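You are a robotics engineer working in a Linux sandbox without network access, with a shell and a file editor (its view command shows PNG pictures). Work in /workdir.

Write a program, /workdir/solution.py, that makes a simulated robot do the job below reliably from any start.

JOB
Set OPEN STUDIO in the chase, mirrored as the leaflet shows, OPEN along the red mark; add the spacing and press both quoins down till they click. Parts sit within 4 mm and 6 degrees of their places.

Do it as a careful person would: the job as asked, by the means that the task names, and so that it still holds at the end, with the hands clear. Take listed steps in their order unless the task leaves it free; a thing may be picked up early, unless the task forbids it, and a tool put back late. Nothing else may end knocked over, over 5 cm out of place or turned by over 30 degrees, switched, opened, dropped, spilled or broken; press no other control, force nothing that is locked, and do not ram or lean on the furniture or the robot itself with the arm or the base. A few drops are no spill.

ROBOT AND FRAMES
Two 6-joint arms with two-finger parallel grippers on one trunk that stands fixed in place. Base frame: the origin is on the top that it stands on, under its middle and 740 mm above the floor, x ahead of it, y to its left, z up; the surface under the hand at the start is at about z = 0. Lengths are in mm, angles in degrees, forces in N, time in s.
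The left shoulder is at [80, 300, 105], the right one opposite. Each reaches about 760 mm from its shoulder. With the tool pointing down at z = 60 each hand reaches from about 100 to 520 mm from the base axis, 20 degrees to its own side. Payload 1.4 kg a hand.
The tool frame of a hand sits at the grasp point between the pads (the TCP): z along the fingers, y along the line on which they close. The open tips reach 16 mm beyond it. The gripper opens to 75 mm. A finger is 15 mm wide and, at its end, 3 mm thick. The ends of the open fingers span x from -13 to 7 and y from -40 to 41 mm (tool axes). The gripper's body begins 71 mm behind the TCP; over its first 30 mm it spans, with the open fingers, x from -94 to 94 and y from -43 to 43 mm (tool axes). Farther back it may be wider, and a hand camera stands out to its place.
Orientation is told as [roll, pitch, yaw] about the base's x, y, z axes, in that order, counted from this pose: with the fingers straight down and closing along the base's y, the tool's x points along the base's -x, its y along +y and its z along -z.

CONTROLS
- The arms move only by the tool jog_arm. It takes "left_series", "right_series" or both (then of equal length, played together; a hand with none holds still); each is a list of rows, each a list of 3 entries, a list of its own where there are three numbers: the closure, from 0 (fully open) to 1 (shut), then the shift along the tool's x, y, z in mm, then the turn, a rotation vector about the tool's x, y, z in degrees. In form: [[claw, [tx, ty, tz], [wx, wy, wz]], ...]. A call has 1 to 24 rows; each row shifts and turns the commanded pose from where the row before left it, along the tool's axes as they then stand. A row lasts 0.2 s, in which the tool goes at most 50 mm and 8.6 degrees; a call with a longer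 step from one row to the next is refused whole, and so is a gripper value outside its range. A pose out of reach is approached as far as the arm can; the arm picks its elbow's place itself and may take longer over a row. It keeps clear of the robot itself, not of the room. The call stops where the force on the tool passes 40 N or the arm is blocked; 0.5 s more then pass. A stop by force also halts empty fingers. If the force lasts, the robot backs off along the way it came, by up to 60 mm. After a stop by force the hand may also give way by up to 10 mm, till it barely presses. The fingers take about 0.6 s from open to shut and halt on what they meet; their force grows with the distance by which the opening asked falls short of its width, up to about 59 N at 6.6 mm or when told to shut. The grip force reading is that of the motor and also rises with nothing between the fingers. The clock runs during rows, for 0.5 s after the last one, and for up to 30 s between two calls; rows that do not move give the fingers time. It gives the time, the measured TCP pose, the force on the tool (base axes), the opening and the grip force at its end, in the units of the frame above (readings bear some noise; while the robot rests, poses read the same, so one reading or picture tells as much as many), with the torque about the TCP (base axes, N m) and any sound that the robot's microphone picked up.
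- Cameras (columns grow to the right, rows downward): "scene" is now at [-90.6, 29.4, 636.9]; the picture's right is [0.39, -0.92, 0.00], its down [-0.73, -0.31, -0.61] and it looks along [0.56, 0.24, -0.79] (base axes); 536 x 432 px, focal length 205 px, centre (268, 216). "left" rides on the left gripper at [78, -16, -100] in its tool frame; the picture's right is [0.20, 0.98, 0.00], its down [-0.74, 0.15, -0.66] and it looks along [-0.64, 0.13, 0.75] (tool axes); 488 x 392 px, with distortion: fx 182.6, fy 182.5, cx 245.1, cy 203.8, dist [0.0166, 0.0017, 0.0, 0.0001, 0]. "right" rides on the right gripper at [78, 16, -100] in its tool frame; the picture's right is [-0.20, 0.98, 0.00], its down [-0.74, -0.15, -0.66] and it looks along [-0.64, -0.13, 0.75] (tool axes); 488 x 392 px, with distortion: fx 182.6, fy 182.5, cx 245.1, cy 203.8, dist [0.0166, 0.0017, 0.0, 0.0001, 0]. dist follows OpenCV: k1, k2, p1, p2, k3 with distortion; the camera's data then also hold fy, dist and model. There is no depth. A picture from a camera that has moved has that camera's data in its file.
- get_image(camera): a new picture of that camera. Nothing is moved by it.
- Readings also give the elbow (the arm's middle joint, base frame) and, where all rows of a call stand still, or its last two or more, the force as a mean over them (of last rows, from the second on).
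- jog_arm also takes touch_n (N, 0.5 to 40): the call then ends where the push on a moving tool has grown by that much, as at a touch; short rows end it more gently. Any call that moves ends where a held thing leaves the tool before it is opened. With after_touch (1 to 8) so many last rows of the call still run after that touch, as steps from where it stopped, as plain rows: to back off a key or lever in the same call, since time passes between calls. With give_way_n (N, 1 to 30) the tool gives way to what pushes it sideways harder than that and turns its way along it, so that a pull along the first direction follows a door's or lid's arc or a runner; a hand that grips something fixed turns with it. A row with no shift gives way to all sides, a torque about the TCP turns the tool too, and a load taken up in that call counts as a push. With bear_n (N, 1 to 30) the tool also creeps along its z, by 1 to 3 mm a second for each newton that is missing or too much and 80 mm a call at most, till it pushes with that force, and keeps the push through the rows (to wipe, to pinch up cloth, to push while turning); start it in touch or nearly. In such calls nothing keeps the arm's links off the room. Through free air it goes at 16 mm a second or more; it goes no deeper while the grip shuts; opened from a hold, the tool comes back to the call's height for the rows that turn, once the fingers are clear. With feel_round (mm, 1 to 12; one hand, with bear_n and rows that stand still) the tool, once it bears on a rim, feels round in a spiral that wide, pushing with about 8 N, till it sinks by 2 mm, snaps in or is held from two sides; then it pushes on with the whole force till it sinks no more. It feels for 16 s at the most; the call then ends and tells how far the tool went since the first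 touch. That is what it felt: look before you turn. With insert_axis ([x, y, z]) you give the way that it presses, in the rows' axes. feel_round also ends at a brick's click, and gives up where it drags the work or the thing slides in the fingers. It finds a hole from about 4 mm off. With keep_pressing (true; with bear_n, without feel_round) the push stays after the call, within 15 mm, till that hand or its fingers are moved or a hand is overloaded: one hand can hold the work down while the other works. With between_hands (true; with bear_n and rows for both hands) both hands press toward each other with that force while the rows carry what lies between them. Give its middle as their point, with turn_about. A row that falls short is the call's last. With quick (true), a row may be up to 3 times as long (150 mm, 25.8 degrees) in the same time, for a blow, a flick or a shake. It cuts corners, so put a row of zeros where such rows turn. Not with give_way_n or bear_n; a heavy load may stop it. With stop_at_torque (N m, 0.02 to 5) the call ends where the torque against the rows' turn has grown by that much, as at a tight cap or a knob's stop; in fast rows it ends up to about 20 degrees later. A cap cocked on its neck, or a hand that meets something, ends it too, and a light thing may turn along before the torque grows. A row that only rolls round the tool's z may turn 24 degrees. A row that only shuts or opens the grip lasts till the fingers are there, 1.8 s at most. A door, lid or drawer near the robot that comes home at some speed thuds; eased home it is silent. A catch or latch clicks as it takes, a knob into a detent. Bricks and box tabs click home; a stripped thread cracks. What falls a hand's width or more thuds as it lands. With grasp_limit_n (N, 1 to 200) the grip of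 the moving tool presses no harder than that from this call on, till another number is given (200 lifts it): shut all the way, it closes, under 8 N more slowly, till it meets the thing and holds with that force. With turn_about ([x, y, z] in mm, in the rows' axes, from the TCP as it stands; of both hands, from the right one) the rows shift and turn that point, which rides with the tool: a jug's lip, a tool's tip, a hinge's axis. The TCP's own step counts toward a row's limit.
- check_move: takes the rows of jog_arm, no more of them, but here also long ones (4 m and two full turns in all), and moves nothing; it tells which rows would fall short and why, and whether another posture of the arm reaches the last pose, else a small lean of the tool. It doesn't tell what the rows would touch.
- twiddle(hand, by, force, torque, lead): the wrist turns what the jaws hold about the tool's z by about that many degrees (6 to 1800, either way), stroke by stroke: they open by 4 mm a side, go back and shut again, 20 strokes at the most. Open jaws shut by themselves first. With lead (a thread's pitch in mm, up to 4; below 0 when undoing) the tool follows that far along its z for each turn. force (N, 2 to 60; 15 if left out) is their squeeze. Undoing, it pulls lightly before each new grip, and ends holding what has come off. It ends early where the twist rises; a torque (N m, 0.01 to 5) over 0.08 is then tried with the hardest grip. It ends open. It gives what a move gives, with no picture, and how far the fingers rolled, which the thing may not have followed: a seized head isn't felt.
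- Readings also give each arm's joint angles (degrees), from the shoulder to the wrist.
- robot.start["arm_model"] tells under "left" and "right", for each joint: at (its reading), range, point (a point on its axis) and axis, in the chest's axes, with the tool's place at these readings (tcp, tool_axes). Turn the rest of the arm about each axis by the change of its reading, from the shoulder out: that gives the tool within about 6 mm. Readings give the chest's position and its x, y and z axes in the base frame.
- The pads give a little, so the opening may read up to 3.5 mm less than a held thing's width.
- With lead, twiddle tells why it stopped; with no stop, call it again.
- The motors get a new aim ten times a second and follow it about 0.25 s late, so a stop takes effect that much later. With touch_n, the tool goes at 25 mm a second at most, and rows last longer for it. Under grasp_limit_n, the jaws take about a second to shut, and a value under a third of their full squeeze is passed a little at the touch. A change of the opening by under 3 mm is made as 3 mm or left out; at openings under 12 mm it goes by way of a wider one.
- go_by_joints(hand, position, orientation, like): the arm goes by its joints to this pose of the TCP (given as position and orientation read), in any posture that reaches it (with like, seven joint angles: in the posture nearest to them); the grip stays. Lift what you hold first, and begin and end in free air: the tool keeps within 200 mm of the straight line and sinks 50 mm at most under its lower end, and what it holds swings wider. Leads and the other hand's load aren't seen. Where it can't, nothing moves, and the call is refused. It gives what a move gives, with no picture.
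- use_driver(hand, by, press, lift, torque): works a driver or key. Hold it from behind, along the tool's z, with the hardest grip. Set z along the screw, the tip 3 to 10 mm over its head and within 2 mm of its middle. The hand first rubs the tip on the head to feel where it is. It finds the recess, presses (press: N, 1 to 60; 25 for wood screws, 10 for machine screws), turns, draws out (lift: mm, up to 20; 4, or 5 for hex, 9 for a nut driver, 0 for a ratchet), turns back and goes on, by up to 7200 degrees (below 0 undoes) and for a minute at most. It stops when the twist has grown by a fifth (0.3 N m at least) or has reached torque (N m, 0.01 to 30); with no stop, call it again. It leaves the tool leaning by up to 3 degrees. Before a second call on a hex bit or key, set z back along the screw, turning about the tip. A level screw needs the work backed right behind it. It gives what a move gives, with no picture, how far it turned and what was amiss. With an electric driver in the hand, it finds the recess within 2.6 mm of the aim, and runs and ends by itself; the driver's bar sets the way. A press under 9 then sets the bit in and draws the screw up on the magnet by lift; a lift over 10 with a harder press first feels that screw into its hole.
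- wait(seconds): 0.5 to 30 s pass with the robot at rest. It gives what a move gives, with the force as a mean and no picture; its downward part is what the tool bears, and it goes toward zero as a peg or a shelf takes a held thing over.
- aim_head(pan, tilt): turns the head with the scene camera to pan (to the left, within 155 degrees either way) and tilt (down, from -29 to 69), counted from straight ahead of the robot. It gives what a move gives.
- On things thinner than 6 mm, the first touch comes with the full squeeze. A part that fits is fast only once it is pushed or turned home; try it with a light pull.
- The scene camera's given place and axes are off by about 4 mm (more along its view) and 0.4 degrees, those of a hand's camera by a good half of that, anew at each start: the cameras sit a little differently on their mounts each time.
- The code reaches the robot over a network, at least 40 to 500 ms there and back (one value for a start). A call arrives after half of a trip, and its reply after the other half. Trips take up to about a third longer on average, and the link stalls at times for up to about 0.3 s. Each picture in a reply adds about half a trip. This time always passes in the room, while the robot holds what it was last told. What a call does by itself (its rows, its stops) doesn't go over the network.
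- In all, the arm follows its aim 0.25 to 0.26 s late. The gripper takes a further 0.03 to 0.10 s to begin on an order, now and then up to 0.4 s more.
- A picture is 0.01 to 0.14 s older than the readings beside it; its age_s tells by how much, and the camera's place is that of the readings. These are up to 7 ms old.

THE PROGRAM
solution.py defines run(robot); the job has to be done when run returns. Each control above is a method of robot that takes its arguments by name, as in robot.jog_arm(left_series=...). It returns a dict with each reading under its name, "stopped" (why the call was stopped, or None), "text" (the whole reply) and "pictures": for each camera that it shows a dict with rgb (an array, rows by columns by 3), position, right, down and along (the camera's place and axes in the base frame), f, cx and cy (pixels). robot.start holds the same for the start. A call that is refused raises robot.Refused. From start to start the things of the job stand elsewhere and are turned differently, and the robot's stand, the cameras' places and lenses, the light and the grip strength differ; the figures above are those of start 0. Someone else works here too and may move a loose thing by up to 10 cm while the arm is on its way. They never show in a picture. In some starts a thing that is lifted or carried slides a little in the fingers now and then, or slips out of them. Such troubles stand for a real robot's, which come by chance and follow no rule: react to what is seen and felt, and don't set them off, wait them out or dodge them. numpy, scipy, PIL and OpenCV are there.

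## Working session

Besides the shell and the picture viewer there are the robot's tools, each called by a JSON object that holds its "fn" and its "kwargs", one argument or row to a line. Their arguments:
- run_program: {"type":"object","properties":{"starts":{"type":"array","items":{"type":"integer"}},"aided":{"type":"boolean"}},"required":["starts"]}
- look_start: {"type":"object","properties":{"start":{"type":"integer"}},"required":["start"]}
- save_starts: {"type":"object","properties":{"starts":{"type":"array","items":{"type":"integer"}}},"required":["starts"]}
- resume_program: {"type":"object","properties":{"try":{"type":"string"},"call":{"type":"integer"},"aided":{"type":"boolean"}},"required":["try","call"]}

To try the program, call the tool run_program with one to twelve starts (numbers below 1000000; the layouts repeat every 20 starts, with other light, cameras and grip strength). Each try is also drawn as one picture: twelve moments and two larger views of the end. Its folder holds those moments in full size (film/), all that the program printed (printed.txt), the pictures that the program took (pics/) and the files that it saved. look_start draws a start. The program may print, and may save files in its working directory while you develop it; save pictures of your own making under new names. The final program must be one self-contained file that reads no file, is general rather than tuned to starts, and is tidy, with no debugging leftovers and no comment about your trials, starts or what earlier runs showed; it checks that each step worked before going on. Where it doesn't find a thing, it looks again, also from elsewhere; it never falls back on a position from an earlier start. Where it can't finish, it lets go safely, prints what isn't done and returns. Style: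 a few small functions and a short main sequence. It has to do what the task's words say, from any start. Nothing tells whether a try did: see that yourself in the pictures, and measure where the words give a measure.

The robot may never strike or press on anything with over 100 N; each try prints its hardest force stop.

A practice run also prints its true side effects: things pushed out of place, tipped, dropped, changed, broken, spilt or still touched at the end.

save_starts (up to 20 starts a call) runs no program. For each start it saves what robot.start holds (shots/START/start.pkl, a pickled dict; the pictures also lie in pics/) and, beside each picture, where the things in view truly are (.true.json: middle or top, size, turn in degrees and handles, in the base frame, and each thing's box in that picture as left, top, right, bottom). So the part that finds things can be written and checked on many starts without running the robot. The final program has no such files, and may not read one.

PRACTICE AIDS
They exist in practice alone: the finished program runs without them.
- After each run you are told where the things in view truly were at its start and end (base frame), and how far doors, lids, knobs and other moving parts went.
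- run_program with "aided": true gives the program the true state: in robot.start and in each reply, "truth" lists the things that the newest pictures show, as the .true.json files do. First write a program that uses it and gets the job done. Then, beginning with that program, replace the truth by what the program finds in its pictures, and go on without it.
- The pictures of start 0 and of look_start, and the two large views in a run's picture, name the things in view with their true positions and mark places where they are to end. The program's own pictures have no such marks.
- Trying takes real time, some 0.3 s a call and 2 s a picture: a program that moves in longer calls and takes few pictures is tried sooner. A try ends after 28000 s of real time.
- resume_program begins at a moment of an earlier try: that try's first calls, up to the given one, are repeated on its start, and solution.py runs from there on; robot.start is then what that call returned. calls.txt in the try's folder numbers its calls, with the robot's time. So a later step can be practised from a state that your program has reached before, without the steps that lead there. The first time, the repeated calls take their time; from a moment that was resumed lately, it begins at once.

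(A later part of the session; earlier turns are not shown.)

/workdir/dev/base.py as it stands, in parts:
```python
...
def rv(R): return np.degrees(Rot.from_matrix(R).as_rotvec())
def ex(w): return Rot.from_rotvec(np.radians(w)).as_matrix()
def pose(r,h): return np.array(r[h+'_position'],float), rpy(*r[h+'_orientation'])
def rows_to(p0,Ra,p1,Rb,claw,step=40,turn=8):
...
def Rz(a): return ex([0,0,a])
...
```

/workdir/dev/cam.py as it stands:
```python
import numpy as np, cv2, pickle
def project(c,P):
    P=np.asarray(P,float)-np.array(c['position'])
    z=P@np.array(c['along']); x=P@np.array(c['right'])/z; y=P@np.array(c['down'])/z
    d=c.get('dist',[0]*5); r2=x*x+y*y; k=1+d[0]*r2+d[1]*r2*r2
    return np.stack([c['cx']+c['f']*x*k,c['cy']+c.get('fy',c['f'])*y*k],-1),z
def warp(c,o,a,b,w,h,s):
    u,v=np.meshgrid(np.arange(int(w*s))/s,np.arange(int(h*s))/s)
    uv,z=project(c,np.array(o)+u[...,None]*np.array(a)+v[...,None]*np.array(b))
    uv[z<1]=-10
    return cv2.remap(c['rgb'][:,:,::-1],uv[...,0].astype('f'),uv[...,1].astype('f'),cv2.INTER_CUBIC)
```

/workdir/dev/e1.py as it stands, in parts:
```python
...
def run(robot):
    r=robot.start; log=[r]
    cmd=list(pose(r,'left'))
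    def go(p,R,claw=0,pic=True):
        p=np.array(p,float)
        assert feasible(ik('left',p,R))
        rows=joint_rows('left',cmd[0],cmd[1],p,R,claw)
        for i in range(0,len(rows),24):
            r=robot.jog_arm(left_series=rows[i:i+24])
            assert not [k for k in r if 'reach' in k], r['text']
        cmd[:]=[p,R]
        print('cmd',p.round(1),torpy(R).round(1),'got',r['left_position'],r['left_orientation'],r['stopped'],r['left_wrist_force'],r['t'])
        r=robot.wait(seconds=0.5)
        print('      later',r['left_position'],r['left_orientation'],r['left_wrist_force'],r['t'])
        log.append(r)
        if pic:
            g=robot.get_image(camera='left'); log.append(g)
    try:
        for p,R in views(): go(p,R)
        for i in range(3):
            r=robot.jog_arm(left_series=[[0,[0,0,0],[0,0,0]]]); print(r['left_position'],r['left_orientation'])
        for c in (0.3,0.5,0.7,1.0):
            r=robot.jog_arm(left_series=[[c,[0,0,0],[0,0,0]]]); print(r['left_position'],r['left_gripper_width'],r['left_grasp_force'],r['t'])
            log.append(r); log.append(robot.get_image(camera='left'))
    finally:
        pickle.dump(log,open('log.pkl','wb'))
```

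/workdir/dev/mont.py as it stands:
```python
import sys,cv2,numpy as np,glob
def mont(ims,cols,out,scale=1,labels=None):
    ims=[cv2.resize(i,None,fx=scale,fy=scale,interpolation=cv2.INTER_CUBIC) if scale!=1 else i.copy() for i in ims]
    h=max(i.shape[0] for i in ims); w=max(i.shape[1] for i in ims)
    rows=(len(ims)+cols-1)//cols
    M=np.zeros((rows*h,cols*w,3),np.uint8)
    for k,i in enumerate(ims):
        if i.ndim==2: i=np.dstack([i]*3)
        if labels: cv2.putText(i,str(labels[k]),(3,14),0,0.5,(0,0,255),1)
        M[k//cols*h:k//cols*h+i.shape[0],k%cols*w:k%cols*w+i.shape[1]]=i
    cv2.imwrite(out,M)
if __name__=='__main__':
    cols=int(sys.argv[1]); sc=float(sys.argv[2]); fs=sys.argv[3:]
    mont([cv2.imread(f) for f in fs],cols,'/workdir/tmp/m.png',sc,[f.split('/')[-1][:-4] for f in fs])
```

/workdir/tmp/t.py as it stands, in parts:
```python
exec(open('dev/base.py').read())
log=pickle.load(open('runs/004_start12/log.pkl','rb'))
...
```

{"fn": "run_program", "kwargs": {
  "starts": [0,2,3,6],
  "aided": true
}}

```text
start 0: the program ran to its end; ended at 80 s after 41 calls; force stops 0; side effects: none; picture: runs/006_start0/film.png
truly, at the start (base frame, mm): type chase middle [297.0, 209.0, 17.0], turned -134.0 degrees; blank spacing block middle [329.0, 400.0, 9.0], turned 88.0 degrees; letter o block middle [394.0, 97.0, 21.0], turned 67.0 degrees; letter p block middle [628.0, 394.0, 14.0], turned 37.0 degrees; letter e block middle [390.0, 359.0, 21.0], turned -135.0 degrees; letter n block middle [228.0, -40.0, 21.0], turned 83.0 degrees; blank spacing block middle [339.0, 476.0, 9.0], turned 39.0 degrees; letter s block middle [470.0, 343.0, 21.0], turned 164.0 degrees; letter t block middle [335.0, 69.0, 21.0], turned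 87.0 degrees; letter u block middle [526.0, 307.0, 21.0], turned 90.0 degrees; letter i block middle [650.0, 266.0, 19.0], turned -137.0 degrees; letter o block middle [412.0, 414.0, 21.0], turned 63.0 degrees; pale wooden reglet middle [209.0, 17.0, 18.0], turned -135.0 degrees; blue furniture bar middle [180.0, 47.0, 18.0], turned -135.0 degrees; long quoin middle [149.0, 77.0, 20.0], turned -135.0 degrees; short quoin middle [107.0, 79.0, 17.0], turned -46.0 degrees
truly, at the end (base frame, mm): type chase middle [297.0, 209.0, 17.0], turned -134.0 degrees; blank spacing block middle [329.0, 400.0, 9.0], turned 88.0 degrees; letter o block middle [394.0, 97.0, 21.0], turned 67.0 degrees; letter p block middle [628.0, 394.0, 14.0], turned 37.0 degrees; letter e block middle [390.0, 359.0, 21.0], turned -135.0 degrees; letter n block middle [228.0, -40.0, 21.0], turned 83.0 degrees; blank spacing block middle [339.0, 476.0, 9.0], turned 39.0 degrees; letter s block middle [470.0, 343.0, 21.0], turned 164.0 degrees; letter t block middle [335.0, 69.0, 21.0], turned 87.0 degrees; letter u block middle [526.0, 307.0, 21.0], turned 90.0 degrees; letter d block middle [524.0, 443.0, 21.0], turned 85.0 degrees; letter i block middle [650.0, 266.0, 19.0], turned -137.0 degrees; letter o block middle [412.0, 414.0, 21.0], turned 63.0 degrees; pale wooden reglet middle [209.0, 17.0, 18.0], turned -135.0 degrees; blue furniture bar middle [180.0, 47.0, 18.0], turned -135.0 degrees; long quoin middle [149.0, 77.0, 20.0], turned -135.0 degrees
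(55, 260, 140) True
(25, 240, 150) True
(-15, 230, 150) True
(-50, 230, 150) True
(-75, 250, 140) True
(-72, 400, 110) False
(-50, 400, 120) False
(-25, 400, 120) False
(0, 400, 120) False
(25, 400, 120) False
(25, 500, 110, -15) False
(10, 520, 110, -20) False
(-5, 520, 110, -20) False

start 2: the program ran to its end; ended at 69 s after 42 calls; force stops 0; side effects: none; picture: runs/006_start2/film.png
truly, at the start (base frame, mm): type chase middle [332.0, 205.0, 17.0], turned -135.0 degrees; blank spacing block middle [331.0, 444.0, 9.0], turned -79.0 degrees; letter o block middle [549.0, 231.0, 21.0], turned 30.0 degrees; letter p block middle [598.0, 369.0, 21.0], turned 41.0 degrees; letter e block middle [390.0, 390.0, 21.0], turned -47.0 degrees; letter n block middle [206.0, -65.0, 21.0], turned -135.0 degrees; blank spacing block middle [451.0, 437.0, 18.0], turned -146.0 degrees; letter s block middle [441.0, 308.0, 21.0], turned -135.0 degrees; letter t block middle [238.0, -22.0, 21.0], turned -120.0 degrees; letter u block middle [668.0, 315.0, 21.0], turned 13.0 degrees; letter i block middle [553.0, 363.0, 21.0], turned -137.0 degrees; letter o block middle [480.0, 350.0, 21.0], turned -131.0 degrees; pale wooden reglet middle [151.0, -114.0, 6.0], turned 148.0 degrees; blue furniture bar middle [180.0, 47.0, 18.0], turned -135.0 degrees; long quoin middle [176.0, 98.0, 17.0], turned -125.0 degrees; short quoin middle [138.0, 166.0, 13.0], turned 88.0 degrees
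truly, at the end (base frame, mm): type chase middle [332.0, 205.0, 17.0], turned -135.0 degrees; blank spacing block middle [331.0, 444.0, 9.0], turned -79.0 degrees; letter o block middle [549.0, 231.0, 21.0], turned 30.0 degrees; letter p block middle [598.0, 369.0, 21.0], turned 41.0 degrees; letter e block middle [390.0, 390.0, 21.0], turned -47.0 degrees; letter n block middle [206.0, -65.0, 21.0], turned -135.0 degrees; blank spacing block middle [451.0, 437.0, 18.0], turned -146.0 degrees; letter s block middle [441.0, 308.0, 21.0], turned -135.0 degrees; letter t block middle [238.0, -22.0, 21.0], turned -120.0 degrees; letter u block middle [668.0, 315.0, 21.0], turned 13.0 degrees; letter d block middle [565.0, 459.0, 14.0], turned -125.0 degrees; letter i block middle [553.0, 363.0, 21.0], turned -137.0 degrees; letter o block middle [480.0, 350.0, 21.0], turned -131.0 degrees; pale wooden reglet middle [151.0, -114.0, 6.0], turned 148.0 degrees; blue furniture bar middle [180.0, 47.0, 18.0], turned -135.0 degrees; long quoin middle [176.0, 98.0, 17.0], turned -125.0 degrees
(55, 260, 140) True
(25, 240, 150) True
(-15, 230, 150) True
(-50, 230, 150) True
(-75, 250, 140) True
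(-72, 400, 110) False
(-50, 400, 120) False
(-25, 400, 120) False
(0, 400, 120) False
(25, 400, 120) False
(25, 500, 110, -15) False
(10, 520, 110, -20) False
(-5, 520, 110, -20) False

start 3: the program ran to its end; ended at 52 s after 38 calls; force stops 0; side effects: none; picture: runs/006_start3/film.png
truly, at the start (base frame, mm): type chase middle [323.0, 240.0, 17.0], turned 136.0 degrees; blank spacing block middle [460.0, 419.0, 18.0], turned -112.0 degrees; letter o block middle [560.0, 211.0, 21.0], turned 20.0 degrees; letter p block middle [636.0, 291.0, 21.0], turned -43.0 degrees; letter e block middle [493.0, 589.0, 12.0], turned -141.0 degrees; letter n block middle [270.0, -124.0, 17.0], turned -32.0 degrees; blank spacing block middle [486.0, 478.0, 18.0], turned -22.0 degrees; letter s block middle [397.0, 361.0, 21.0], turned -159.0 degrees; letter t block middle [341.0, -33.0, 21.0], turned -20.0 degrees; letter u block middle [618.0, 408.0, 15.0], turned -93.0 degrees; letter d block middle [533.0, 400.0, 21.0], turned -135.0 degrees; letter i block middle [493.0, 276.0, 21.0], turned -8.0 degrees; letter o block middle [567.0, 450.0, 16.0], turned -156.0 degrees; pale wooden reglet middle [209.0, 17.0, 18.0], turned -135.0 degrees; blue furniture bar middle [180.0, 47.0, 18.0], turned -135.0 degrees; long quoin middle [149.0, 77.0, 20.0], turned -135.0 degrees
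truly, at the end (base frame, mm): type chase middle [323.0, 240.0, 17.0], turned 136.0 degrees; blank spacing block middle [460.0, 419.0, 18.0], turned -112.0 degrees; letter p block middle [636.0, 291.0, 21.0], turned -43.0 degrees; letter e block middle [493.0, 589.0, 12.0], turned -141.0 degrees; letter n block middle [270.0, -124.0, 17.0], turned -32.0 degrees; blank spacing block middle [486.0, 478.0, 18.0], turned -22.0 degrees; letter s block middle [397.0, 361.0, 21.0], turned -159.0 degrees; letter t block middle [341.0, -33.0, 21.0], turned -20.0 degrees; letter u block middle [618.0, 408.0, 15.0], turned -93.0 degrees; letter d block middle [533.0, 400.0, 21.0], turned -135.0 degrees; letter i block middle [493.0, 276.0, 21.0], turned -8.0 degrees; letter o block middle [567.0, 450.0, 16.0], turned -156.0 degrees; pale wooden reglet middle [209.0, 17.0, 18.0], turned -135.0 degrees; blue furniture bar middle [180.0, 47.0, 18.0], turned -135.0 degrees; long quoin middle [149.0, 77.0, 20.0], turned -135.0 degrees; short quoin middle [105.0, 186.0, 8.0], turned -5.0 degrees
(55, 260, 140) True
(25, 240, 150) True
(-15, 230, 150) True
(-50, 230, 150) True
(-75, 250, 140) True
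(-72, 400, 110) False
(-50, 400, 120) False
(-25, 400, 120) False
(0, 400, 120) False
(25, 400, 120) False
(25, 500, 110, -15) False
(10, 520, 110, -20) False
(-5, 520, 110, -20) False

start 6: the program ran to its end; ended at 71 s after 39 calls; force stops 0; side effects: none; picture: runs/006_start6/film.png
truly, at the start (base frame, mm): type chase middle [332.0, 205.0, 17.0], turned -135.0 degrees; blank spacing block middle [571.0, 458.0, 10.0], turned -170.0 degrees; letter o block middle [342.0, 37.0, 21.0], turned -101.0 degrees; letter p block middle [665.0, 340.0, 18.0], turned -11.0 degrees; letter e block middle [313.0, 437.0, 12.0], turned 47.0 degrees; letter n block middle [192.0, -132.0, 16.0], turned 132.0 degrees; blank spacing block middle [491.0, 470.0, 18.0], turned 137.0 degrees; letter s block middle [441.0, 328.0, 21.0], turned -19.0 degrees; letter t block middle [421.0, 103.0, 21.0], turned 109.0 degrees; letter u block middle [616.0, 401.0, 16.0], turned -163.0 degrees; letter d block middle [482.0, 375.0, 21.0], turned -26.0 degrees; letter i block middle [624.0, 261.0, 21.0], turned 173.0 degrees; letter o block middle [282.0, 485.0, 12.0], turned -50.0 degrees; pale wooden reglet middle [209.0, 17.0, 18.0], turned -135.0 degrees; blue furniture bar middle [180.0, 47.0, 18.0], turned -135.0 degrees; long quoin middle [149.0, 77.0, 20.0], turned -135.0 degrees
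truly, at the end (base frame, mm): type chase middle [332.0, 205.0, 17.0], turned -135.0 degrees; blank spacing block middle [571.0, 458.0, 10.0], turned -170.0 degrees; letter o block middle [342.0, 37.0, 21.0], turned -101.0 degrees; letter p block middle [665.0, 340.0, 18.0], turned -11.0 degrees; letter e block middle [313.0, 437.0, 12.0], turned 47.0 degrees; letter n block middle [192.0, -132.0, 16.0], turned 132.0 degrees; blank spacing block middle [491.0, 470.0, 18.0], turned 137.0 degrees; letter s block middle [441.0, 328.0, 21.0], turned -19.0 degrees; letter t block middle [421.0, 103.0, 21.0], turned 109.0 degrees; letter u block middle [616.0, 401.0, 16.0], turned -163.0 degrees; letter d block middle [482.0, 375.0, 21.0], turned -26.0 degrees; letter i block middle [624.0, 261.0, 21.0], turned 173.0 degrees; pale wooden reglet middle [209.0, 17.0, 18.0], turned -135.0 degrees; blue furniture bar middle [180.0, 47.0, 18.0], turned -135.0 degrees; long quoin middle [149.0, 77.0, 20.0], turned -135.0 degrees; short quoin middle [102.0, 149.0, 13.0], turned 135.0 degrees
(55, 260, 140) True
(25, 240, 150) True
(-15, 230, 150) True
(-50, 230, 150) True
(-75, 250, 140) True
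(-72, 400, 110) False
(-50, 400, 120) False
(-25, 400, 120) False
(0, 400, 120) False
(25, 400, 120) False
(25, 500, 110, -15) False
(10, 520, 110, -20) False
(-5, 520, 110, -20) False
```

```bash
cd /workdir; ls runs
```

```text
003_start2
004_start12
005_start12
006_start0
006_start2
006_start3
006_start6
```

```bash
cd /workdir; python3 - <<'EOF'
import sys; sys.path.insert(0,'dev')
from mont import *; from cam import *
ims=[]
for s in (0,2,3,6):
    log=pickle.load(open(f'runs/006_start{s}/log.pkl','rb'))
    C=[r['pictures']['left']['rgb'][::-1,::-1,::-1] for r in log[2:]]
    ims+=[C[1],C[7]]+C[-2:]
mont(ims,4,'tmp/m.png')
EOF
```

```text
(no output)
```

View /workdir/tmp/m.png

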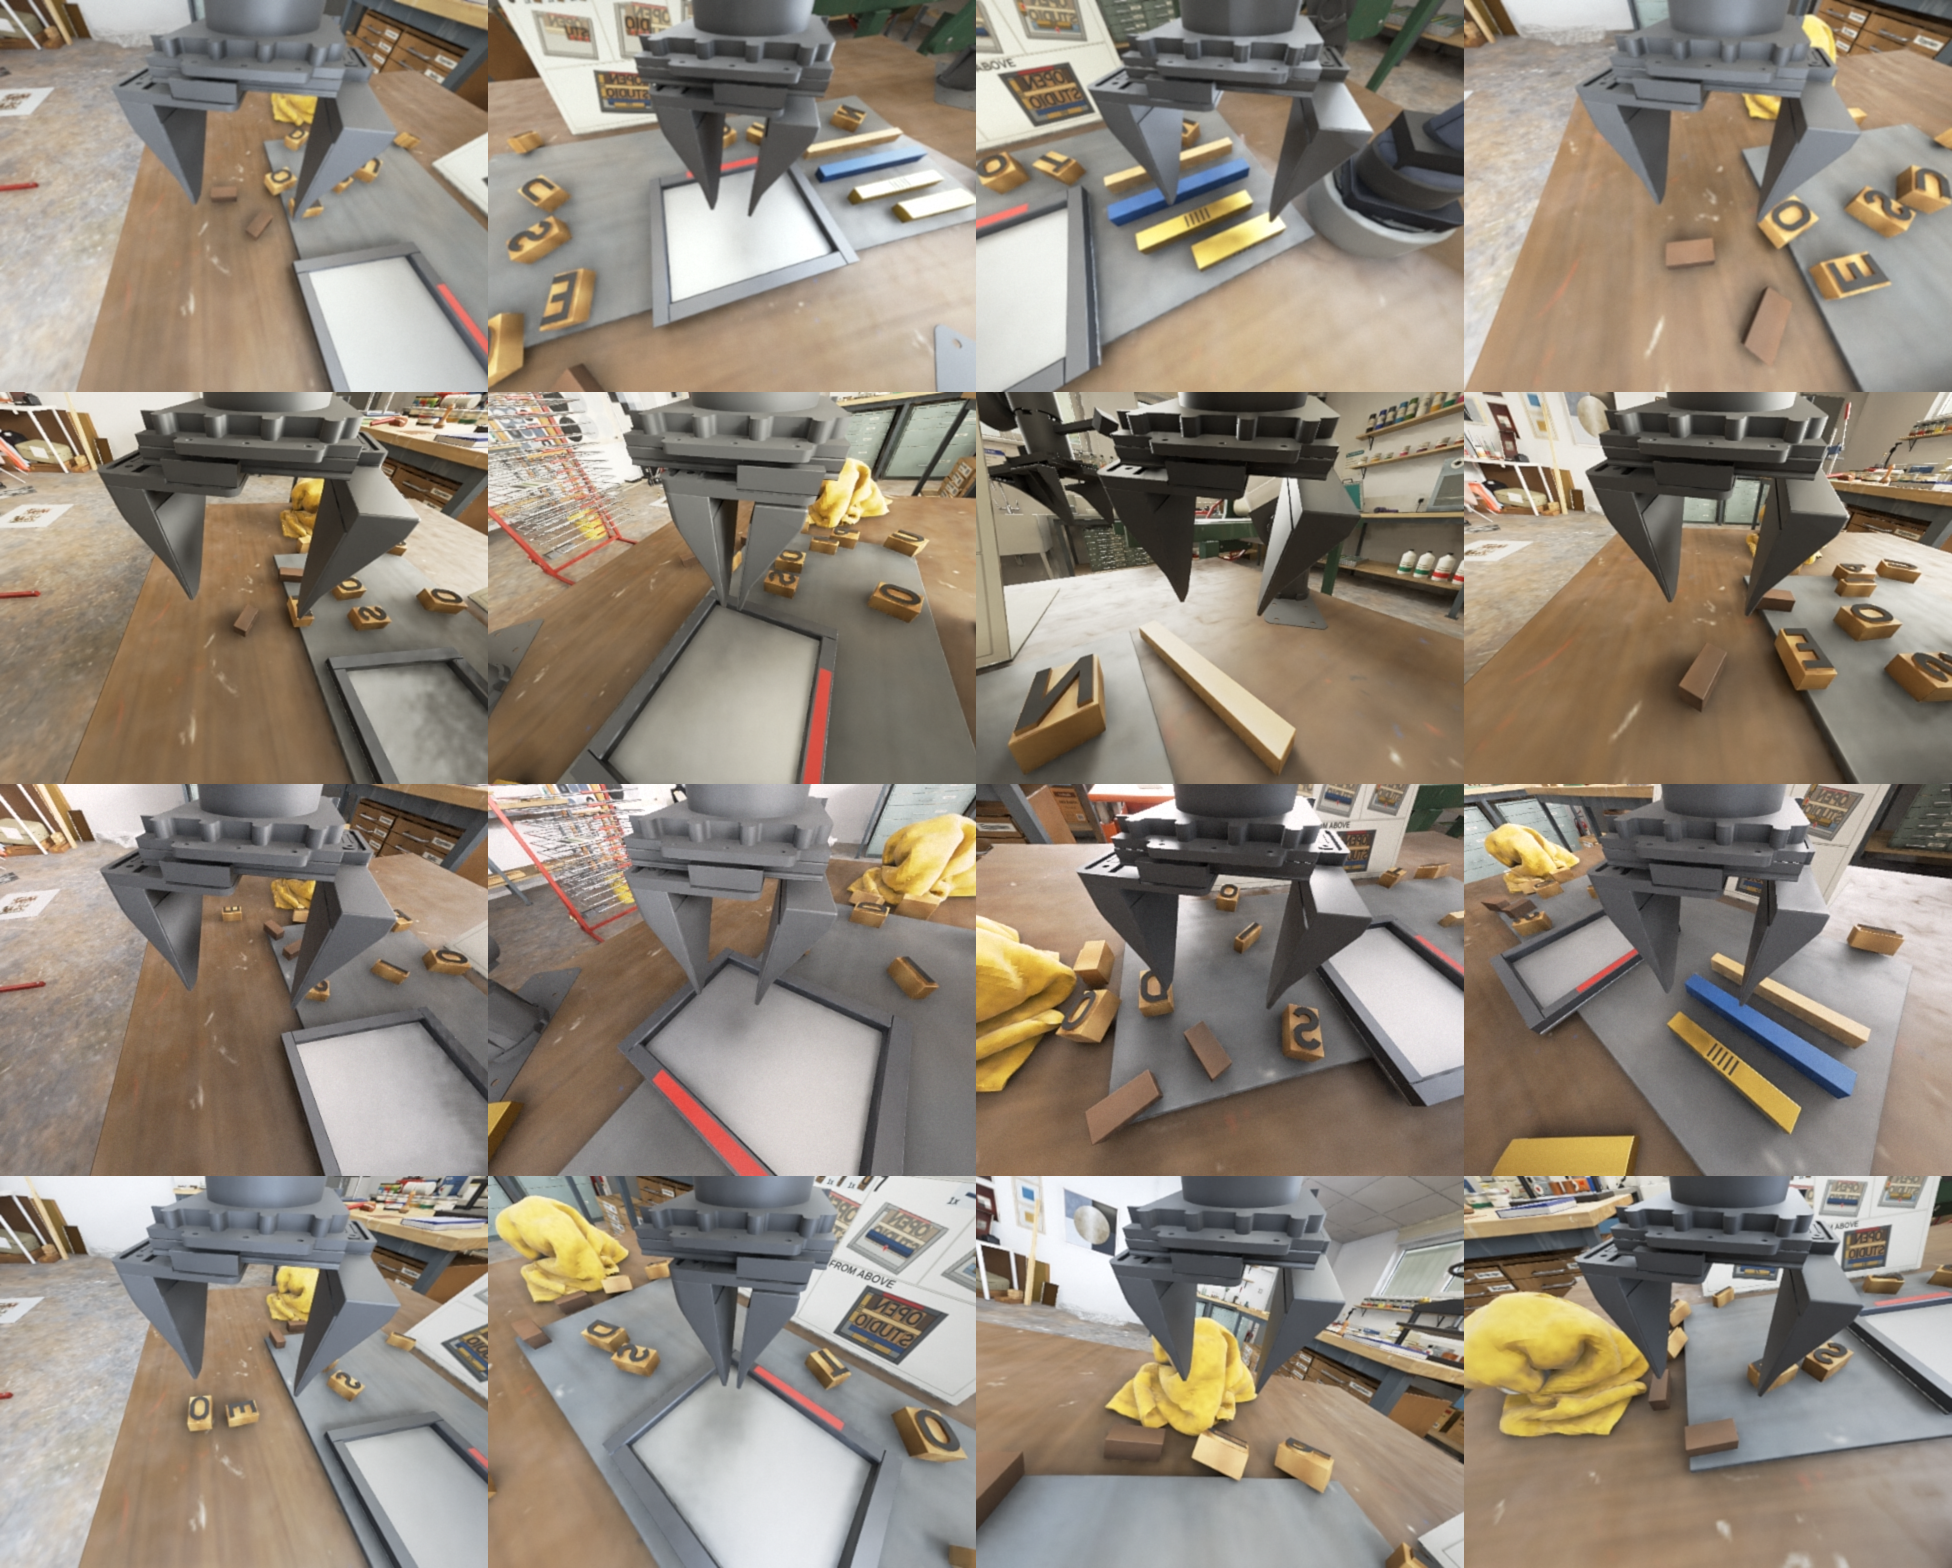

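```bash
cd /workdir; python3 - <<'EOF'
import sys; sys.path.insert(0,'dev')
from mont import *; from cam import *
exec(open('dev/base.py').read())
log=pickle.load(open('runs/005_start12/log.pkl','rb'))
C=[r['pictures']['left'] for r in log if r.get('pictures')]
Rr=[r for r in log if 'left_position' in r]
for r in (log[0],):
    for h in ('left','right'):
        p,R=pose(r,h); c=r['pictures'][h]
        print(h,(R.T@(np.array(c['position'])-p)).round(2),(R.T@np.array([c['right'],c['down'],c['along']]).T).T.round(4))
for s in (2,3,4,5):
    r=pickle.load(open(f'shots/{s}/start.pkl','rb')); p,R=pose(r,'left'); c=r['pictures']['left']
    print((R.T@(np.array(c['position'])-p)).round(2),(R.T@np.array([c['right'],c['down'],c['along']]).T).T.round(4).ravel(),c['cx'],c['cy'])
ims=[]
for c in (C[-5],C[-2],log[0]['pictures']['right'],C[-1]):
    im=cv2.resize(c['rgb'][160:392,90:420,::-1],None,fx=3,fy=3,interpolation=cv2.INTER_CUBIC)
    im=(255*(im/255.)**.7).astype(np.uint8)
    for x in range(100,420,20): cv2.line(im,((x-90)*3+1,0),((x-90)*3+1,8),(0,0,255)); cv2.putText(im,str(x),((x-90)*3-12,20),0,.4,(0,0,255))
    for y in range(180,392,20): cv2.line(im,(0,(y-160)*3+1),(8,(y-160)*3+1),(0,0,255)); cv2.putText(im,str(y),(10,(y-160)*3+5),0,.4,(0,0,255))
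    ims.append(im)
mont(ims,2,'tmp/m.png')
EOF
```

```text
left [  78.29  -15.45 -100.34] [[ 0.2041  0.9789  0.0019]
 [-0.7376  0.1552 -0.6571]
 [-0.6437  0.1327  0.7537]]
right [  78.18   15.72 -100.48] [[-2.025e-01  9.793e-01  7.000e-04]
 [-7.383e-01 -1.522e-01 -6.571e-01]
 [-6.434e-01 -1.336e-01  7.538e-01]]
[  77.77  -15.63 -100.62] [ 2.032e-01  9.791e-01 -8.000e-04 -7.386e-01  1.527e-01 -6.565e-01
 -6.428e-01  1.340e-01  7.542e-01] 245.1 203.8
[  78.46  -15.6  -100.52] [ 0.2019  0.9794  0.0015 -0.7394  0.1533 -0.6556 -0.6424  0.1313  0.7551] 245.1 203.8
[  78.43  -16.98 -100.43] [ 2.026e-01  9.793e-01 -4.000e-04 -7.380e-01  1.524e-01 -6.575e-01
 -6.438e-01  1.336e-01  7.535e-01] 245.1 203.8
[ 78.72 -16.72 -99.96] [ 0.2022  0.9794  0.0015 -0.7384  0.1535 -0.6567 -0.6434  0.1316  0.7541] 245.1 203.8
```

View /workdir/tmp/m.png

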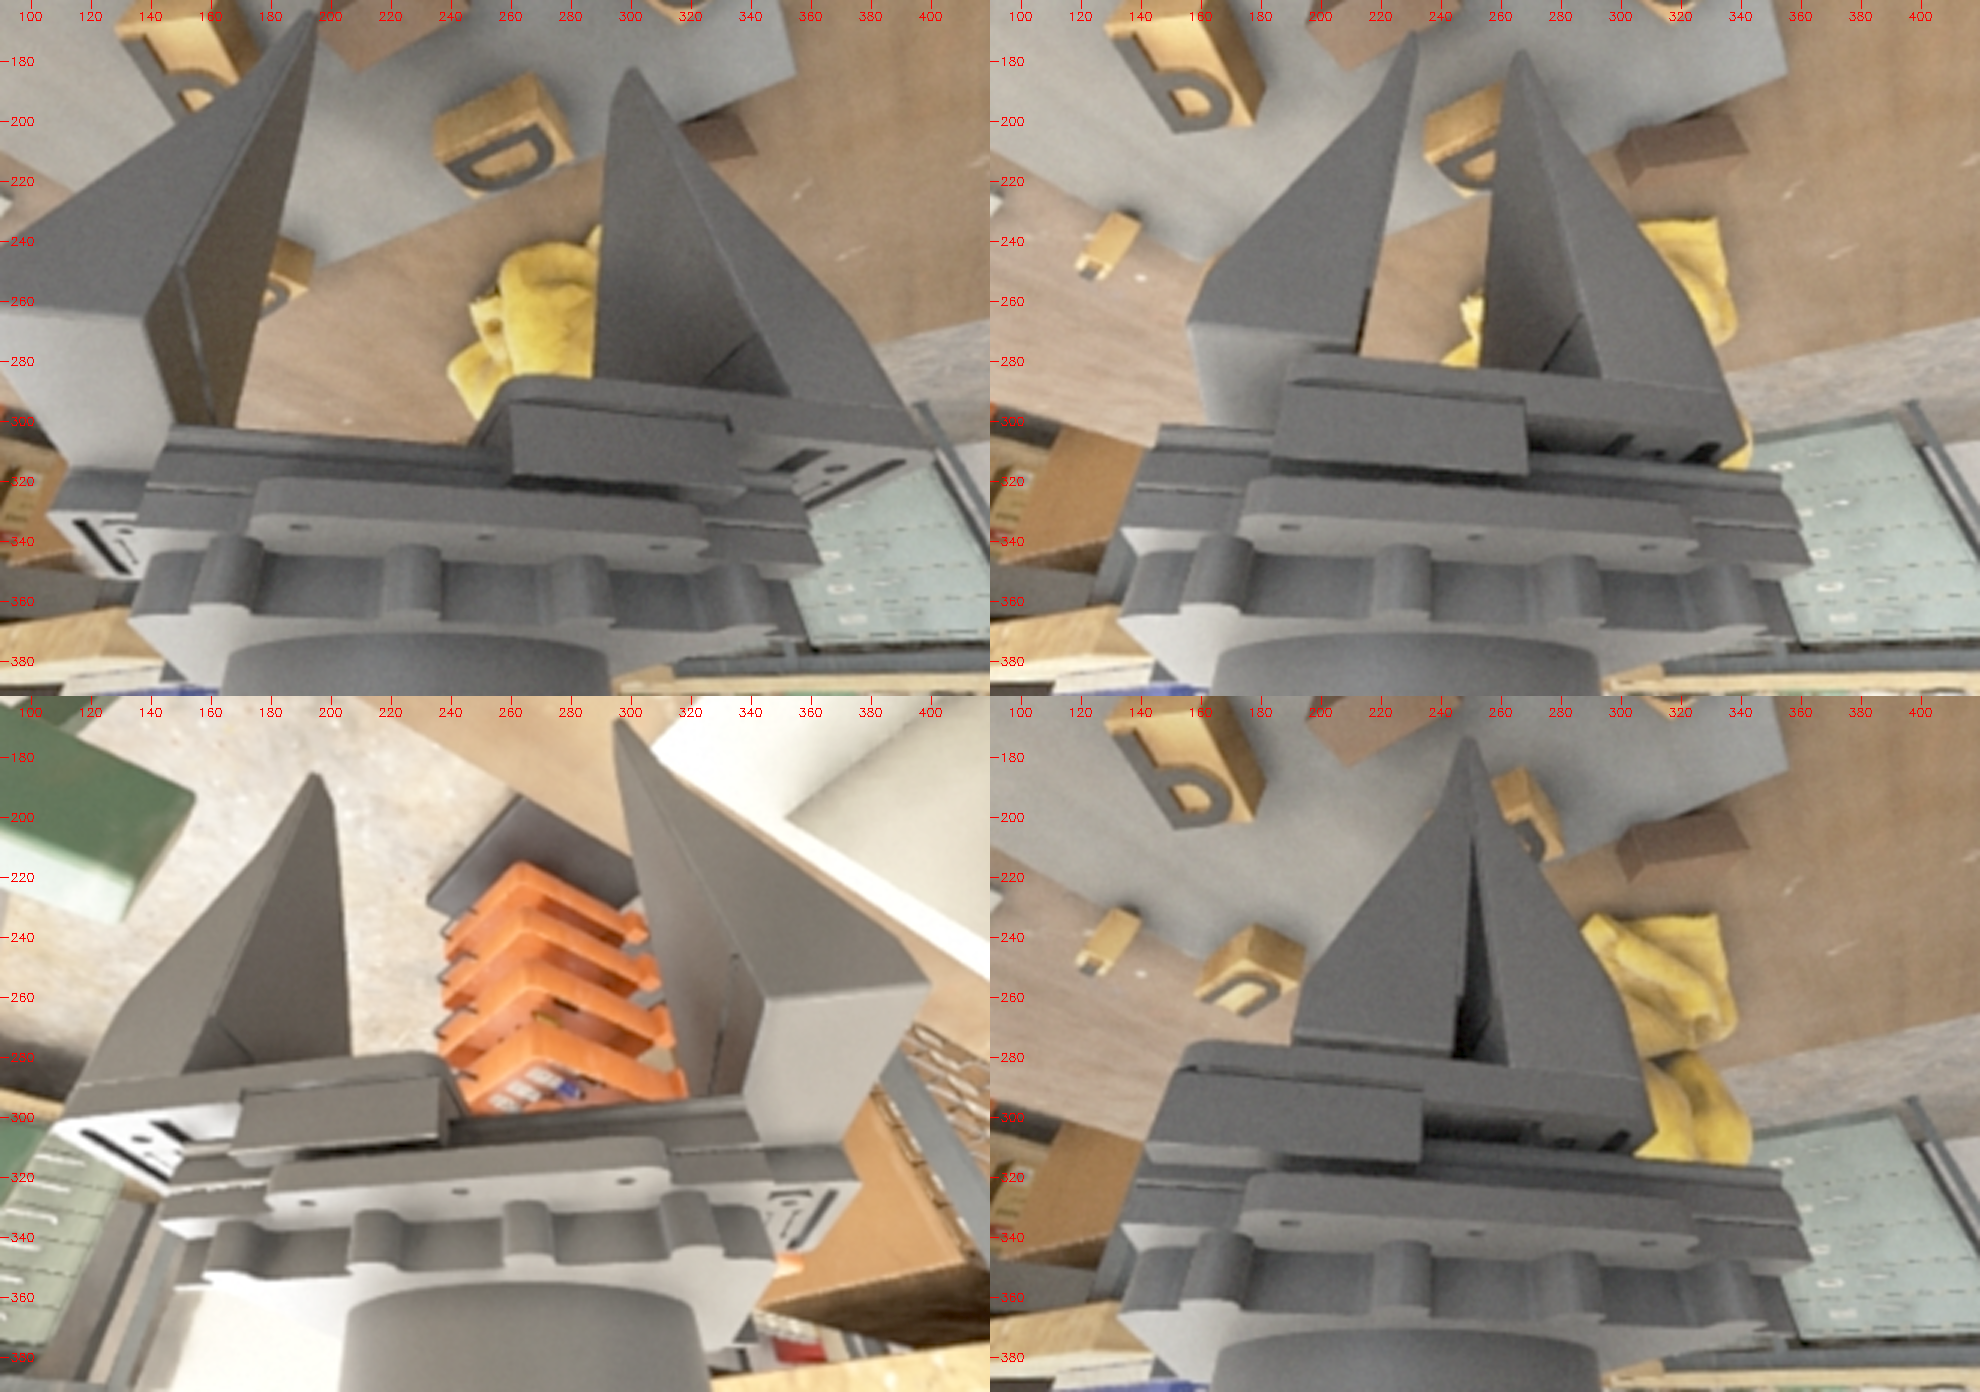

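```bash
cd /workdir; python3 - <<'EOF'
import numpy as np
from scipy.optimize import least_squares
import sys; sys.path.insert(0,'dev')
from cam import *
cl=dict(position=[78.3,-16,-100.4],right=[.2028,.9792,0.0005],down=[-.7385,.1533,-.6567],along=[-.6432,.1327,.7541],f=182.6,fy=182.5,cx=245.1,cy=203.8,dist=[.0166,.0017])
def tri(side,obs):
    f=lambda P:np.concatenate([project(cl,P+[0,side*w/2,0])[0]-uv for w,uv in obs])
    r=least_squares(f,[0,0,0.]); return r.x.round(1),r.fun.round(1)
print('L tip',tri(-1,[(74.9,(192.5,163)),(23,(231,170)),(0,(247.5,173))]))
print('L A',tri(-1,[(74.9,(138,265)),(23,(212,275)),(0,(243,278))]))
print('L B',tri(-1,[(23,(156,267)),(0,(190,273))]))
print('L padend',tri(-1,[(74.9,(150,248)),(23,(215,256)),(0,(245,260))]))
print('R tip',tri(1,[(74.9,(300,182)),(23,(267,176.5)),(0,(250,173))]))
print('R sh',tri(1,[(74.9,(294,194)),(23,(262,189))]))
print('R base',tri(1,[(74.9,(403,309)),(23,(340,309)),(0,(311,307))]))
print('R base2',tri(1,[(74.9,(392,296)),(23,(335,289)),(0,(307,287))]))
print('R padend',tri(1,[(74.9,(340,272)),(23,(286,264)),(0,(259,262))]))
print('R slider',tri(1,[(74.9,(260,316)),(23,(183,315)),(0,(142,311))]))
print(project(cl,[[0,0,16],[0,0,0],[7,0,16],[-13,0,16],[0,0,10]])[0])
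EOF
```

```text
L tip (array([12.9, -0.8,  9.3]), array([-0. ,  0. ,  0.1,  0. , -0. , -0. ]))
L A (array([ 13.1,  -3.4, -66.4]), array([-0.2,  1.8,  0.4, -1. , -0.1, -0.9]))
L B (array([ 15.2, -22.7, -67.4]), array([-0.1,  1.3,  0.1, -1.4]))
L padend (array([ 12.1,  -2.8, -58.1]), array([-0.5,  0.6,  1.5,  0.1, -1. , -0.7]))
R tip (array([11.8,  1.7, 11.5]), array([ 0.3,  0.2, -0.8, -0.4,  0.5,  0.3]))
R sh (array([-0.8,  2.1, 13. ]), array([-0. ,  0.2,  0. , -0.2]))
R base (array([ 13.2,  22. , -74. ]), array([-0.5,  4.5,  0.3, -1.8,  0.2, -2.5]))
R base2 (array([ 12.8,  22.6, -67.4]), array([ 0.2, -0.1, -0.6,  0.5,  0.4, -0.4]))
R padend (array([ 11.4,   4.1, -58. ]), array([ 0.3, -0.6, -0.8,  0.8,  0.5, -0.2]))
R slider (array([ 10.8, -34.2, -79.1]), array([ 0.4,  2.6, -1.5, -2. ,  1.1, -0.4]))
[[244.89968071 182.76585117]
 [244.86947317 195.74889209]
 [246.80316777 175.11199523]
 [241.67178356 195.74200526]
 [244.88898497 187.36488853]]
```

```bash
cd /workdir; cat > dev/eng.py <<'EOF'
exec(open('/workdir/dev/base.py').read())
def frame(R=np.eye(3),p=(0,0,0)):
    T=np.eye(4); T[:3,:3]=R; T[:3,3]=p; return T
def inv(T): return frame(T[:3,:3].T,-T[:3,:3].T@T[:3,3])
def carry(T,P): return np.asarray(P,float)@T[:3,:3].T+T[:3,3]
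def twist(d): return frame(ex(d[3:]),d[:3])
def untwist(T): return np.r_[T[:3,3],rv(T[:3,:3])]
def camT(c): return frame(Rot.from_matrix(np.array([c['right'],c['down'],c['along']]).T).as_matrix(),c['position'])
def tcpT(r,h='left'): p,R=pose(r,h); return frame(R,p)
FINGER=np.array([[13,-1,11],[13,3,11],[-2,-1,15],[-2,4,14],[14,-1,-60],[16,24,-67],[14,22,-55],[-50,0,-70],[-50,24,-70]],float)
class View:
    def __init__(s,c,T=None,tool=None,opening=None):
        s.c=c; s.T=camT(c) if T is None else T
        s.f=np.array([c['f'],c.get('fy',c['f'])]); s.o=np.array([c['cx'],c['cy']]); s.k=c.get('dist',[0,0])[:2]
        s.rgb=c['rgb']; im=cv2.GaussianBlur(c['rgb'].astype('f'),(0,0),0.6)
        s.lum=cv2.GaussianBlur(im.mean(2),(0,0),2)
        s.gx=cv2.Sobel(im,-1,1,0,ksize=3)/8; s.gy=cv2.Sobel(im,-1,0,1,ksize=3)/8
        s.free=np.zeros(im.shape[:2],np.uint8); s.free[2:-2,2:-2]=1
        if tool is not None:
            m=np.zeros_like(s.free)
            for sd in (-1,1):
                uv,_=s.project(carry(tool,(FINGER+[0,opening/2,0])*[1,sd,1]))
                cv2.fillConvexPoly(m,cv2.convexHull(uv.round().astype(np.int32)),1)
            m[272:]=1
            s.free&=1-cv2.dilate(m,np.ones((7,7),np.uint8))
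    def project(s,P):
        Q=(P-s.T[:3,3])@s.T[:3,:3]; z=Q[...,2]
        x=Q[...,:2]/np.maximum(z,1)[...,None]; r2=np.minimum((x*x).sum(-1,keepdims=True),9)
        return s.o+s.f*x*(1+s.k[0]*r2+s.k[1]*r2*r2),z
    def rays(s,uv):
        x=d=(np.asarray(uv,float)-s.o)/s.f
        for _ in range(4): r2=(x*x).sum(-1,keepdims=True); x=d/(1+s.k[0]*r2+s.k[1]*r2*r2)
        return np.concatenate([x,np.ones_like(x[...,:1])],-1)@s.T[:3,:3].T
def sample(im,uv,mode=cv2.INTER_LINEAR):
    uv=uv.astype('f'); sh=uv.shape[:-1]
    if len(sh)==1: uv=uv[:,None]
    o=cv2.remap(im,uv[...,0],uv[...,1],mode); return o.reshape(sh+im.shape[2:])
def outline(pts,z,sign=0,step=2.0,closed=True):
    pts=np.asarray(pts,float); out=[]
    if pts.shape[1]==2: pts=np.c_[pts,np.full(len(pts),z)]
    for a,b in zip(pts,np.roll(pts,-1,0)[:None if closed else -1]):
        L=np.linalg.norm(b-a); n=max(1,int(round(L/step))); t=(np.arange(n)+.5)[:,None]/n
        out.append(np.c_[a+t*(b-a),np.tile((b-a)/L,(n,1)),np.full(n,sign)])
    return np.vstack(out)
def rect(x0,x1,y0,y1): return [(x0,y0),(x1,y0),(x1,y1),(x0,y1)]
def hidden(P,eye,boxes,shrink=.25):
    h=np.zeros(len(P),bool)
    for T,size in boxes:
        Ti=inv(T); a=carry(Ti,P); d=carry(Ti,eye)-a; d[np.abs(d)<1e-9]=1e-9; hs=np.asarray(size)/2-shrink
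        t0,t1=(-hs-a)/d,(hs-a)/d
        h|=np.maximum(np.minimum(t0,t1).max(1),0)<np.minimum(np.maximum(t0,t1).min(1),1)
    return h
def edge_geometry(v,E,T,boxes):
    P=carry(T,E[:,:3]); uv,z=v.project(P)
    ok=(z>20)&(sample(v.free,uv,cv2.INTER_NEAREST)>0)
    ok[ok]=~hidden(P[ok],v.T[:3,3],boxes)
    idx=np.flatnonzero(ok); P=P[ok]; uv=uv[ok]
    t=v.project(P+.1*E[ok,3:6]@T[:3,:3].T)[0]-uv; L=np.linalg.norm(t,axis=1)+1e-9
    n=np.c_[t[:,1],-t[:,0]]/L[:,None]
    return idx,P,uv,n,L*10
def response(v,uv,n,sign,offs):
    pts=uv[:,None]+n[:,None]*offs[None,:,None]
    g=sample(v.gx,pts)*n[:,0,None,None]+sample(v.gy,pts)*n[:,1,None,None]
    r=np.where(sign[:,None]==0,np.sqrt((g*g).mean(2)),np.maximum(g.mean(2)*sign[:,None],0))
    return r/(sample(v.lum,uv)[:,None]+30)*(sample(v.free,pts,cv2.INTER_NEAREST)>0)
def fit(views,E,T,own,others=(),sigma=(10,10,10,6,6,6),scales=(4,4,3,2,2,1.5,1,1,1),T0=None):
    T0=T if T0 is None else T0; W=np.diag(1/np.square(np.array(sigma,float)))
    for sc in scales:
        H=np.zeros((6,6)); b=np.zeros(6); res=[]
        for v in views:
            idx,P,uv,n,px=edge_geometry(v,E,T,[(T@a,s) for a,s in own]+list(others))
            if len(idx)<3: continue
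            offs=np.linspace(-2.5,2.5,15)*sc
            r=response(v,uv,n,E[idx,6],offs)
            w=r**3*np.exp(-.5*(offs/sc)**2)+1e-12
            d=(w*offs).sum(1)/w.sum(1); st=(w*r).sum(1)/w.sum(1)
            G=np.stack([((v.project(P+.1*T[:3,k])[0]-uv)*n).sum(1)*10 for k in range(3)],1)
            J=np.c_[G,np.radians(np.cross(E[idx,:3],G))]
            wt=st**2/(st**2+.02**2)/(1+(d/(.5*sc))**2)*np.minimum(px,1)
            H+=J.T@(J*wt[:,None]); b+=J.T@(wt*d)*1.3; res.append((idx,d,st,wt,uv,n))
        k=1/(sc*sc)
        T=T@twist(np.linalg.solve(H*k+W,b*k-W@untwist(inv(T0)@T)))
    return T,H,res
def draw(v,E,T,own,others=(),z=2,im=None,col=(0,255,0)):
    if im is None: im=cv2.resize(v.rgb[:,:,::-1],None,fx=z,fy=z,interpolation=cv2.INTER_CUBIC)
    idx,P,uv,n,px=edge_geometry(v,E,T,[(T@a,s) for a,s in own]+list(others))
    for p in uv: cv2.circle(im,tuple((((p+.5)*z-.5)*16).round().astype(int).tolist()),8,col,-1,cv2.LINE_AA,4)
    return im
def chase_model(ix=85,iy=66,fl=2,rx=50,r0=69,r1=79,ox=99,oy=80,top=16):
    E=np.vstack([outline(rect(-ix,ix,-iy,iy),fl,1),outline(rect(-ix,ix,-iy,iy),top),outline(rect(-ox,ox,-oy,oy),top),outline(rect(-rx,rx,r0,r1),top+.3)])
    own=[(frame(p=(s*(ix+ox)/2,0,top/2)),(ox-ix,2*oy,top)) for s in (-1,1)]+[(frame(p=(0,s*(iy+oy)/2,top/2)),(2*ox,oy-iy,top)) for s in (-1,1)]
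    return E,own
def coarse(v,E,T,own,rng=28):
    idx,P,uv,n,px=edge_geometry(v,E,T,[(T@a,s) for a,s in own]); 
    offs=np.arange(-1.5*rng,1.5*rng+1,1.); r=response(v,uv,n,E[idx,6],offs); r=r/(r+.05)*np.where(E[idx,6]!=0,3,1)[:,None]
    r=cv2.GaussianBlur(r,(9,1),1.5)
    c=v.T; G=[]
    for k in range(3):
        v.T=c@twist(np.r_[0,0,0,np.eye(3)[k]*.1]); G.append(((v.project(P)[0]-uv)*n).sum(1)*10)
    v.T=c; G=np.array(G)
    g=np.stack(np.meshgrid(*[np.arange(-7,7.1,.7)]*3),-1).reshape(-1,3)
    sc=r[np.arange(len(r))[None],np.clip((g@G-offs[0]).round().astype(int),0,len(offs)-1)].sum(1)
    d=twist(np.r_[0,0,0,g[sc.argmax()]])
    return c@inv(d)@inv(c)@T
EOF
cat > tmp/c1.py <<'EOF'
exec(open('dev/eng.py').read())
import sys; sys.path.insert(0,'dev')
from mont import *
np.set_printoptions(precision=2,suppress=True,linewidth=150)
E,own=chase_model(); ims=[]; out={}
for s in (0,2,3,6):
    log=pickle.load(open(f'runs/006_start{s}/log.pkl','rb'))
    t=[t for t in log[0]['truth'] if 'chase' in t['name']][0]; T0=frame(Rz(t['yaw']),t['centre'][:2]+[9])
    out[s]=[]
    for r in log[4:16]:
        v=View(r['pictures']['left'],tool=tcpT(r),opening=r['left_gripper_width'])
        if len(edge_geometry(v,E,T0,[(T0@a,s) for a,s in own])[0])<250: continue
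        T=coarse(v,E,T0,own); T,H,res=fit([v],E,T,own,scales=(5,5,5,4,4,4,3,3,2,2,2,1.5,1.5,1,1,1,1))
        idx,d,st,wt,uv,n=res[0]
        err=inv(tcpT(r))@T0@inv(T)@tcpT(r)
        print(s,untwist(err),np.sqrt((wt*d*d).sum()/wt.sum()).round(2),int(wt.sum()))
        out[s].append((r,T,H,T0))
        if s in (0,3): ims.append(draw(v,E,T,own,z=1))
pickle.dump(out,open('tmp/c1.pkl','wb'))
mont([i[:290] for i in ims[:20]],4,'tmp/m.png')
EOF
time python3 tmp/c1.py
```

```text
0 [19.18  5.22 -6.75 -0.05 -1.76  0.04] 0.4 321
0 [16.74 10.44 -9.18 -2.54  3.18  0.52] 0.37 306
0 [ 31.25  14.77 -20.06  -0.17   1.26   1.51] 0.36 318
0 [ 14.83 -20.98  -3.96  -4.27  -0.51   0.77] 0.48 295
0 [ 6.41  6.33 -3.46  2.77  3.61 -0.6 ] 0.39 391
0 [ 3.72 22.65  4.77  8.14  1.43  1.47] 0.35 306
0 [ 5.34  4.31  0.4  -2.75 -5.24 -0.24] 0.24 476
0 [  5.19 -12.44  -8.16  -8.83   1.94  -1.28] 0.41 367
0 [ 2.55  8.72 -3.25 -0.3   3.63  0.1 ] 0.38 441
0 [17.49 13.73  1.08 12.02  4.51  1.01] 0.43 343
0 [15.15 15.76  0.59 -0.24 -3.53  0.85] 0.34 364
0 [ 5.51 -7.22 -3.82 -8.41  0.14 -0.12] 0.4 326
2 [ 7.41  0.95 -2.31  0.38 -7.5  -2.92] 0.34 357
2 [ -2.07 -14.69 -11.08  -0.79  -3.62  -2.37] 0.27 402
2 [-27.3  -18.62  -0.5   -4.06   0.52  -6.63] 0.49 184
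2 [-0.74 -7.26  4.06 -4.64 -5.62 -2.  ] 0.34 423
2 [-8.76 -2.68 -0.51 -3.34 -0.86 -2.14] 0.39 377
2 [-7.07  9.66  2.18  7.61  0.49 -3.51] 0.45 306
2 [ 2.21  2.6  -1.23  4.27 -4.69 -2.92] 0.35 416
2 [ 0.65  0.89  1.84  3.31 -5.02 -2.63] 0.41 381
2 [ 7.85  4.81  2.88  3.54 -8.32 -1.44] 0.41 433
2 [-0.73 -8.99 -4.43 -4.35 -4.77 -3.  ] 0.37 425
2 [ 17.69  11.84  -7.73   8.78 -13.76   2.48] 0.48 272
2 [-3.86  1.63  2.49  3.37 -1.49 -1.45] 0.4 373
3 [ 4.84 -1.38 -7.36 -5.01  0.69  0.97] 0.39 326
3 [ 3.53  3.04  7.15 -7.83  3.19  1.09] 0.33 435
3 [  0.82   7.84 -18.56  -2.34   4.38   0.41] 0.35 248
3 [ 8.07  9.6  -4.57  1.26 -3.89  1.4 ] 0.41 395
3 [ 4.91  2.58  3.14 -0.82 -8.42  0.33] 0.38 384
3 [-6.07 10.73 -3.49  0.35  0.51  1.02] 0.34 412
3 [ 0.56  2.64 -1.59 -2.47  0.84  1.14] 0.45 366
3 [ 8.69  4.93 -4.06 -0.5  -2.39  0.93] 0.34 451
3 [-8.23 19.72 -1.5   9.1  -0.32  1.47] 0.48 324
3 [ 5.45  2.33 -2.18 -3.23 -1.95  0.89] 0.44 483
3 [ 9.54 -4.12  1.43  3.61  0.8   0.72] 0.42 425
3 [  1.56 -18.83  -3.73  -2.39   0.27   1.19] 0.42 362
6 [13.94  3.2  -6.09  0.43 -7.96  2.7 ] 0.32 328
6 [  5.31 -15.01 -14.    -1.29  -5.33   3.02] 0.34 366
6 [-22.25 -19.25 -18.6   -1.78   1.16   0.31] 0.33 226
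6 [ 0.77  0.6   0.   -3.26 -3.07  3.59] 0.38 452
6 [ 2.85  6.26 -8.43  2.14 -4.96  1.94] 0.44 311
6 [ 12.75   9.42  -2.84   4.16 -12.17   3.31] 0.48 256
6 [ 3.75 -0.37  1.63  0.72 -3.93  3.  ] 0.42 360
6 [-9.43  6.06  2.75  3.61  0.73  5.68] 0.45 281
6 [-0.06  4.34 -2.9   0.83 -2.1   4.35] 0.46 321
6 [  5.   -23.9    1.08 -21.05  -1.54   6.7 ] 0.4 328
6 [-5.91 -8.85 -3.14 -1.3  -2.89  3.71] 0.33 433
6 [  6.75  -2.66 -10.17  -8.83  -5.32   3.69] 0.33 393
real	0m5.660s
user	0m9.763s
sys	0m0.833s
```

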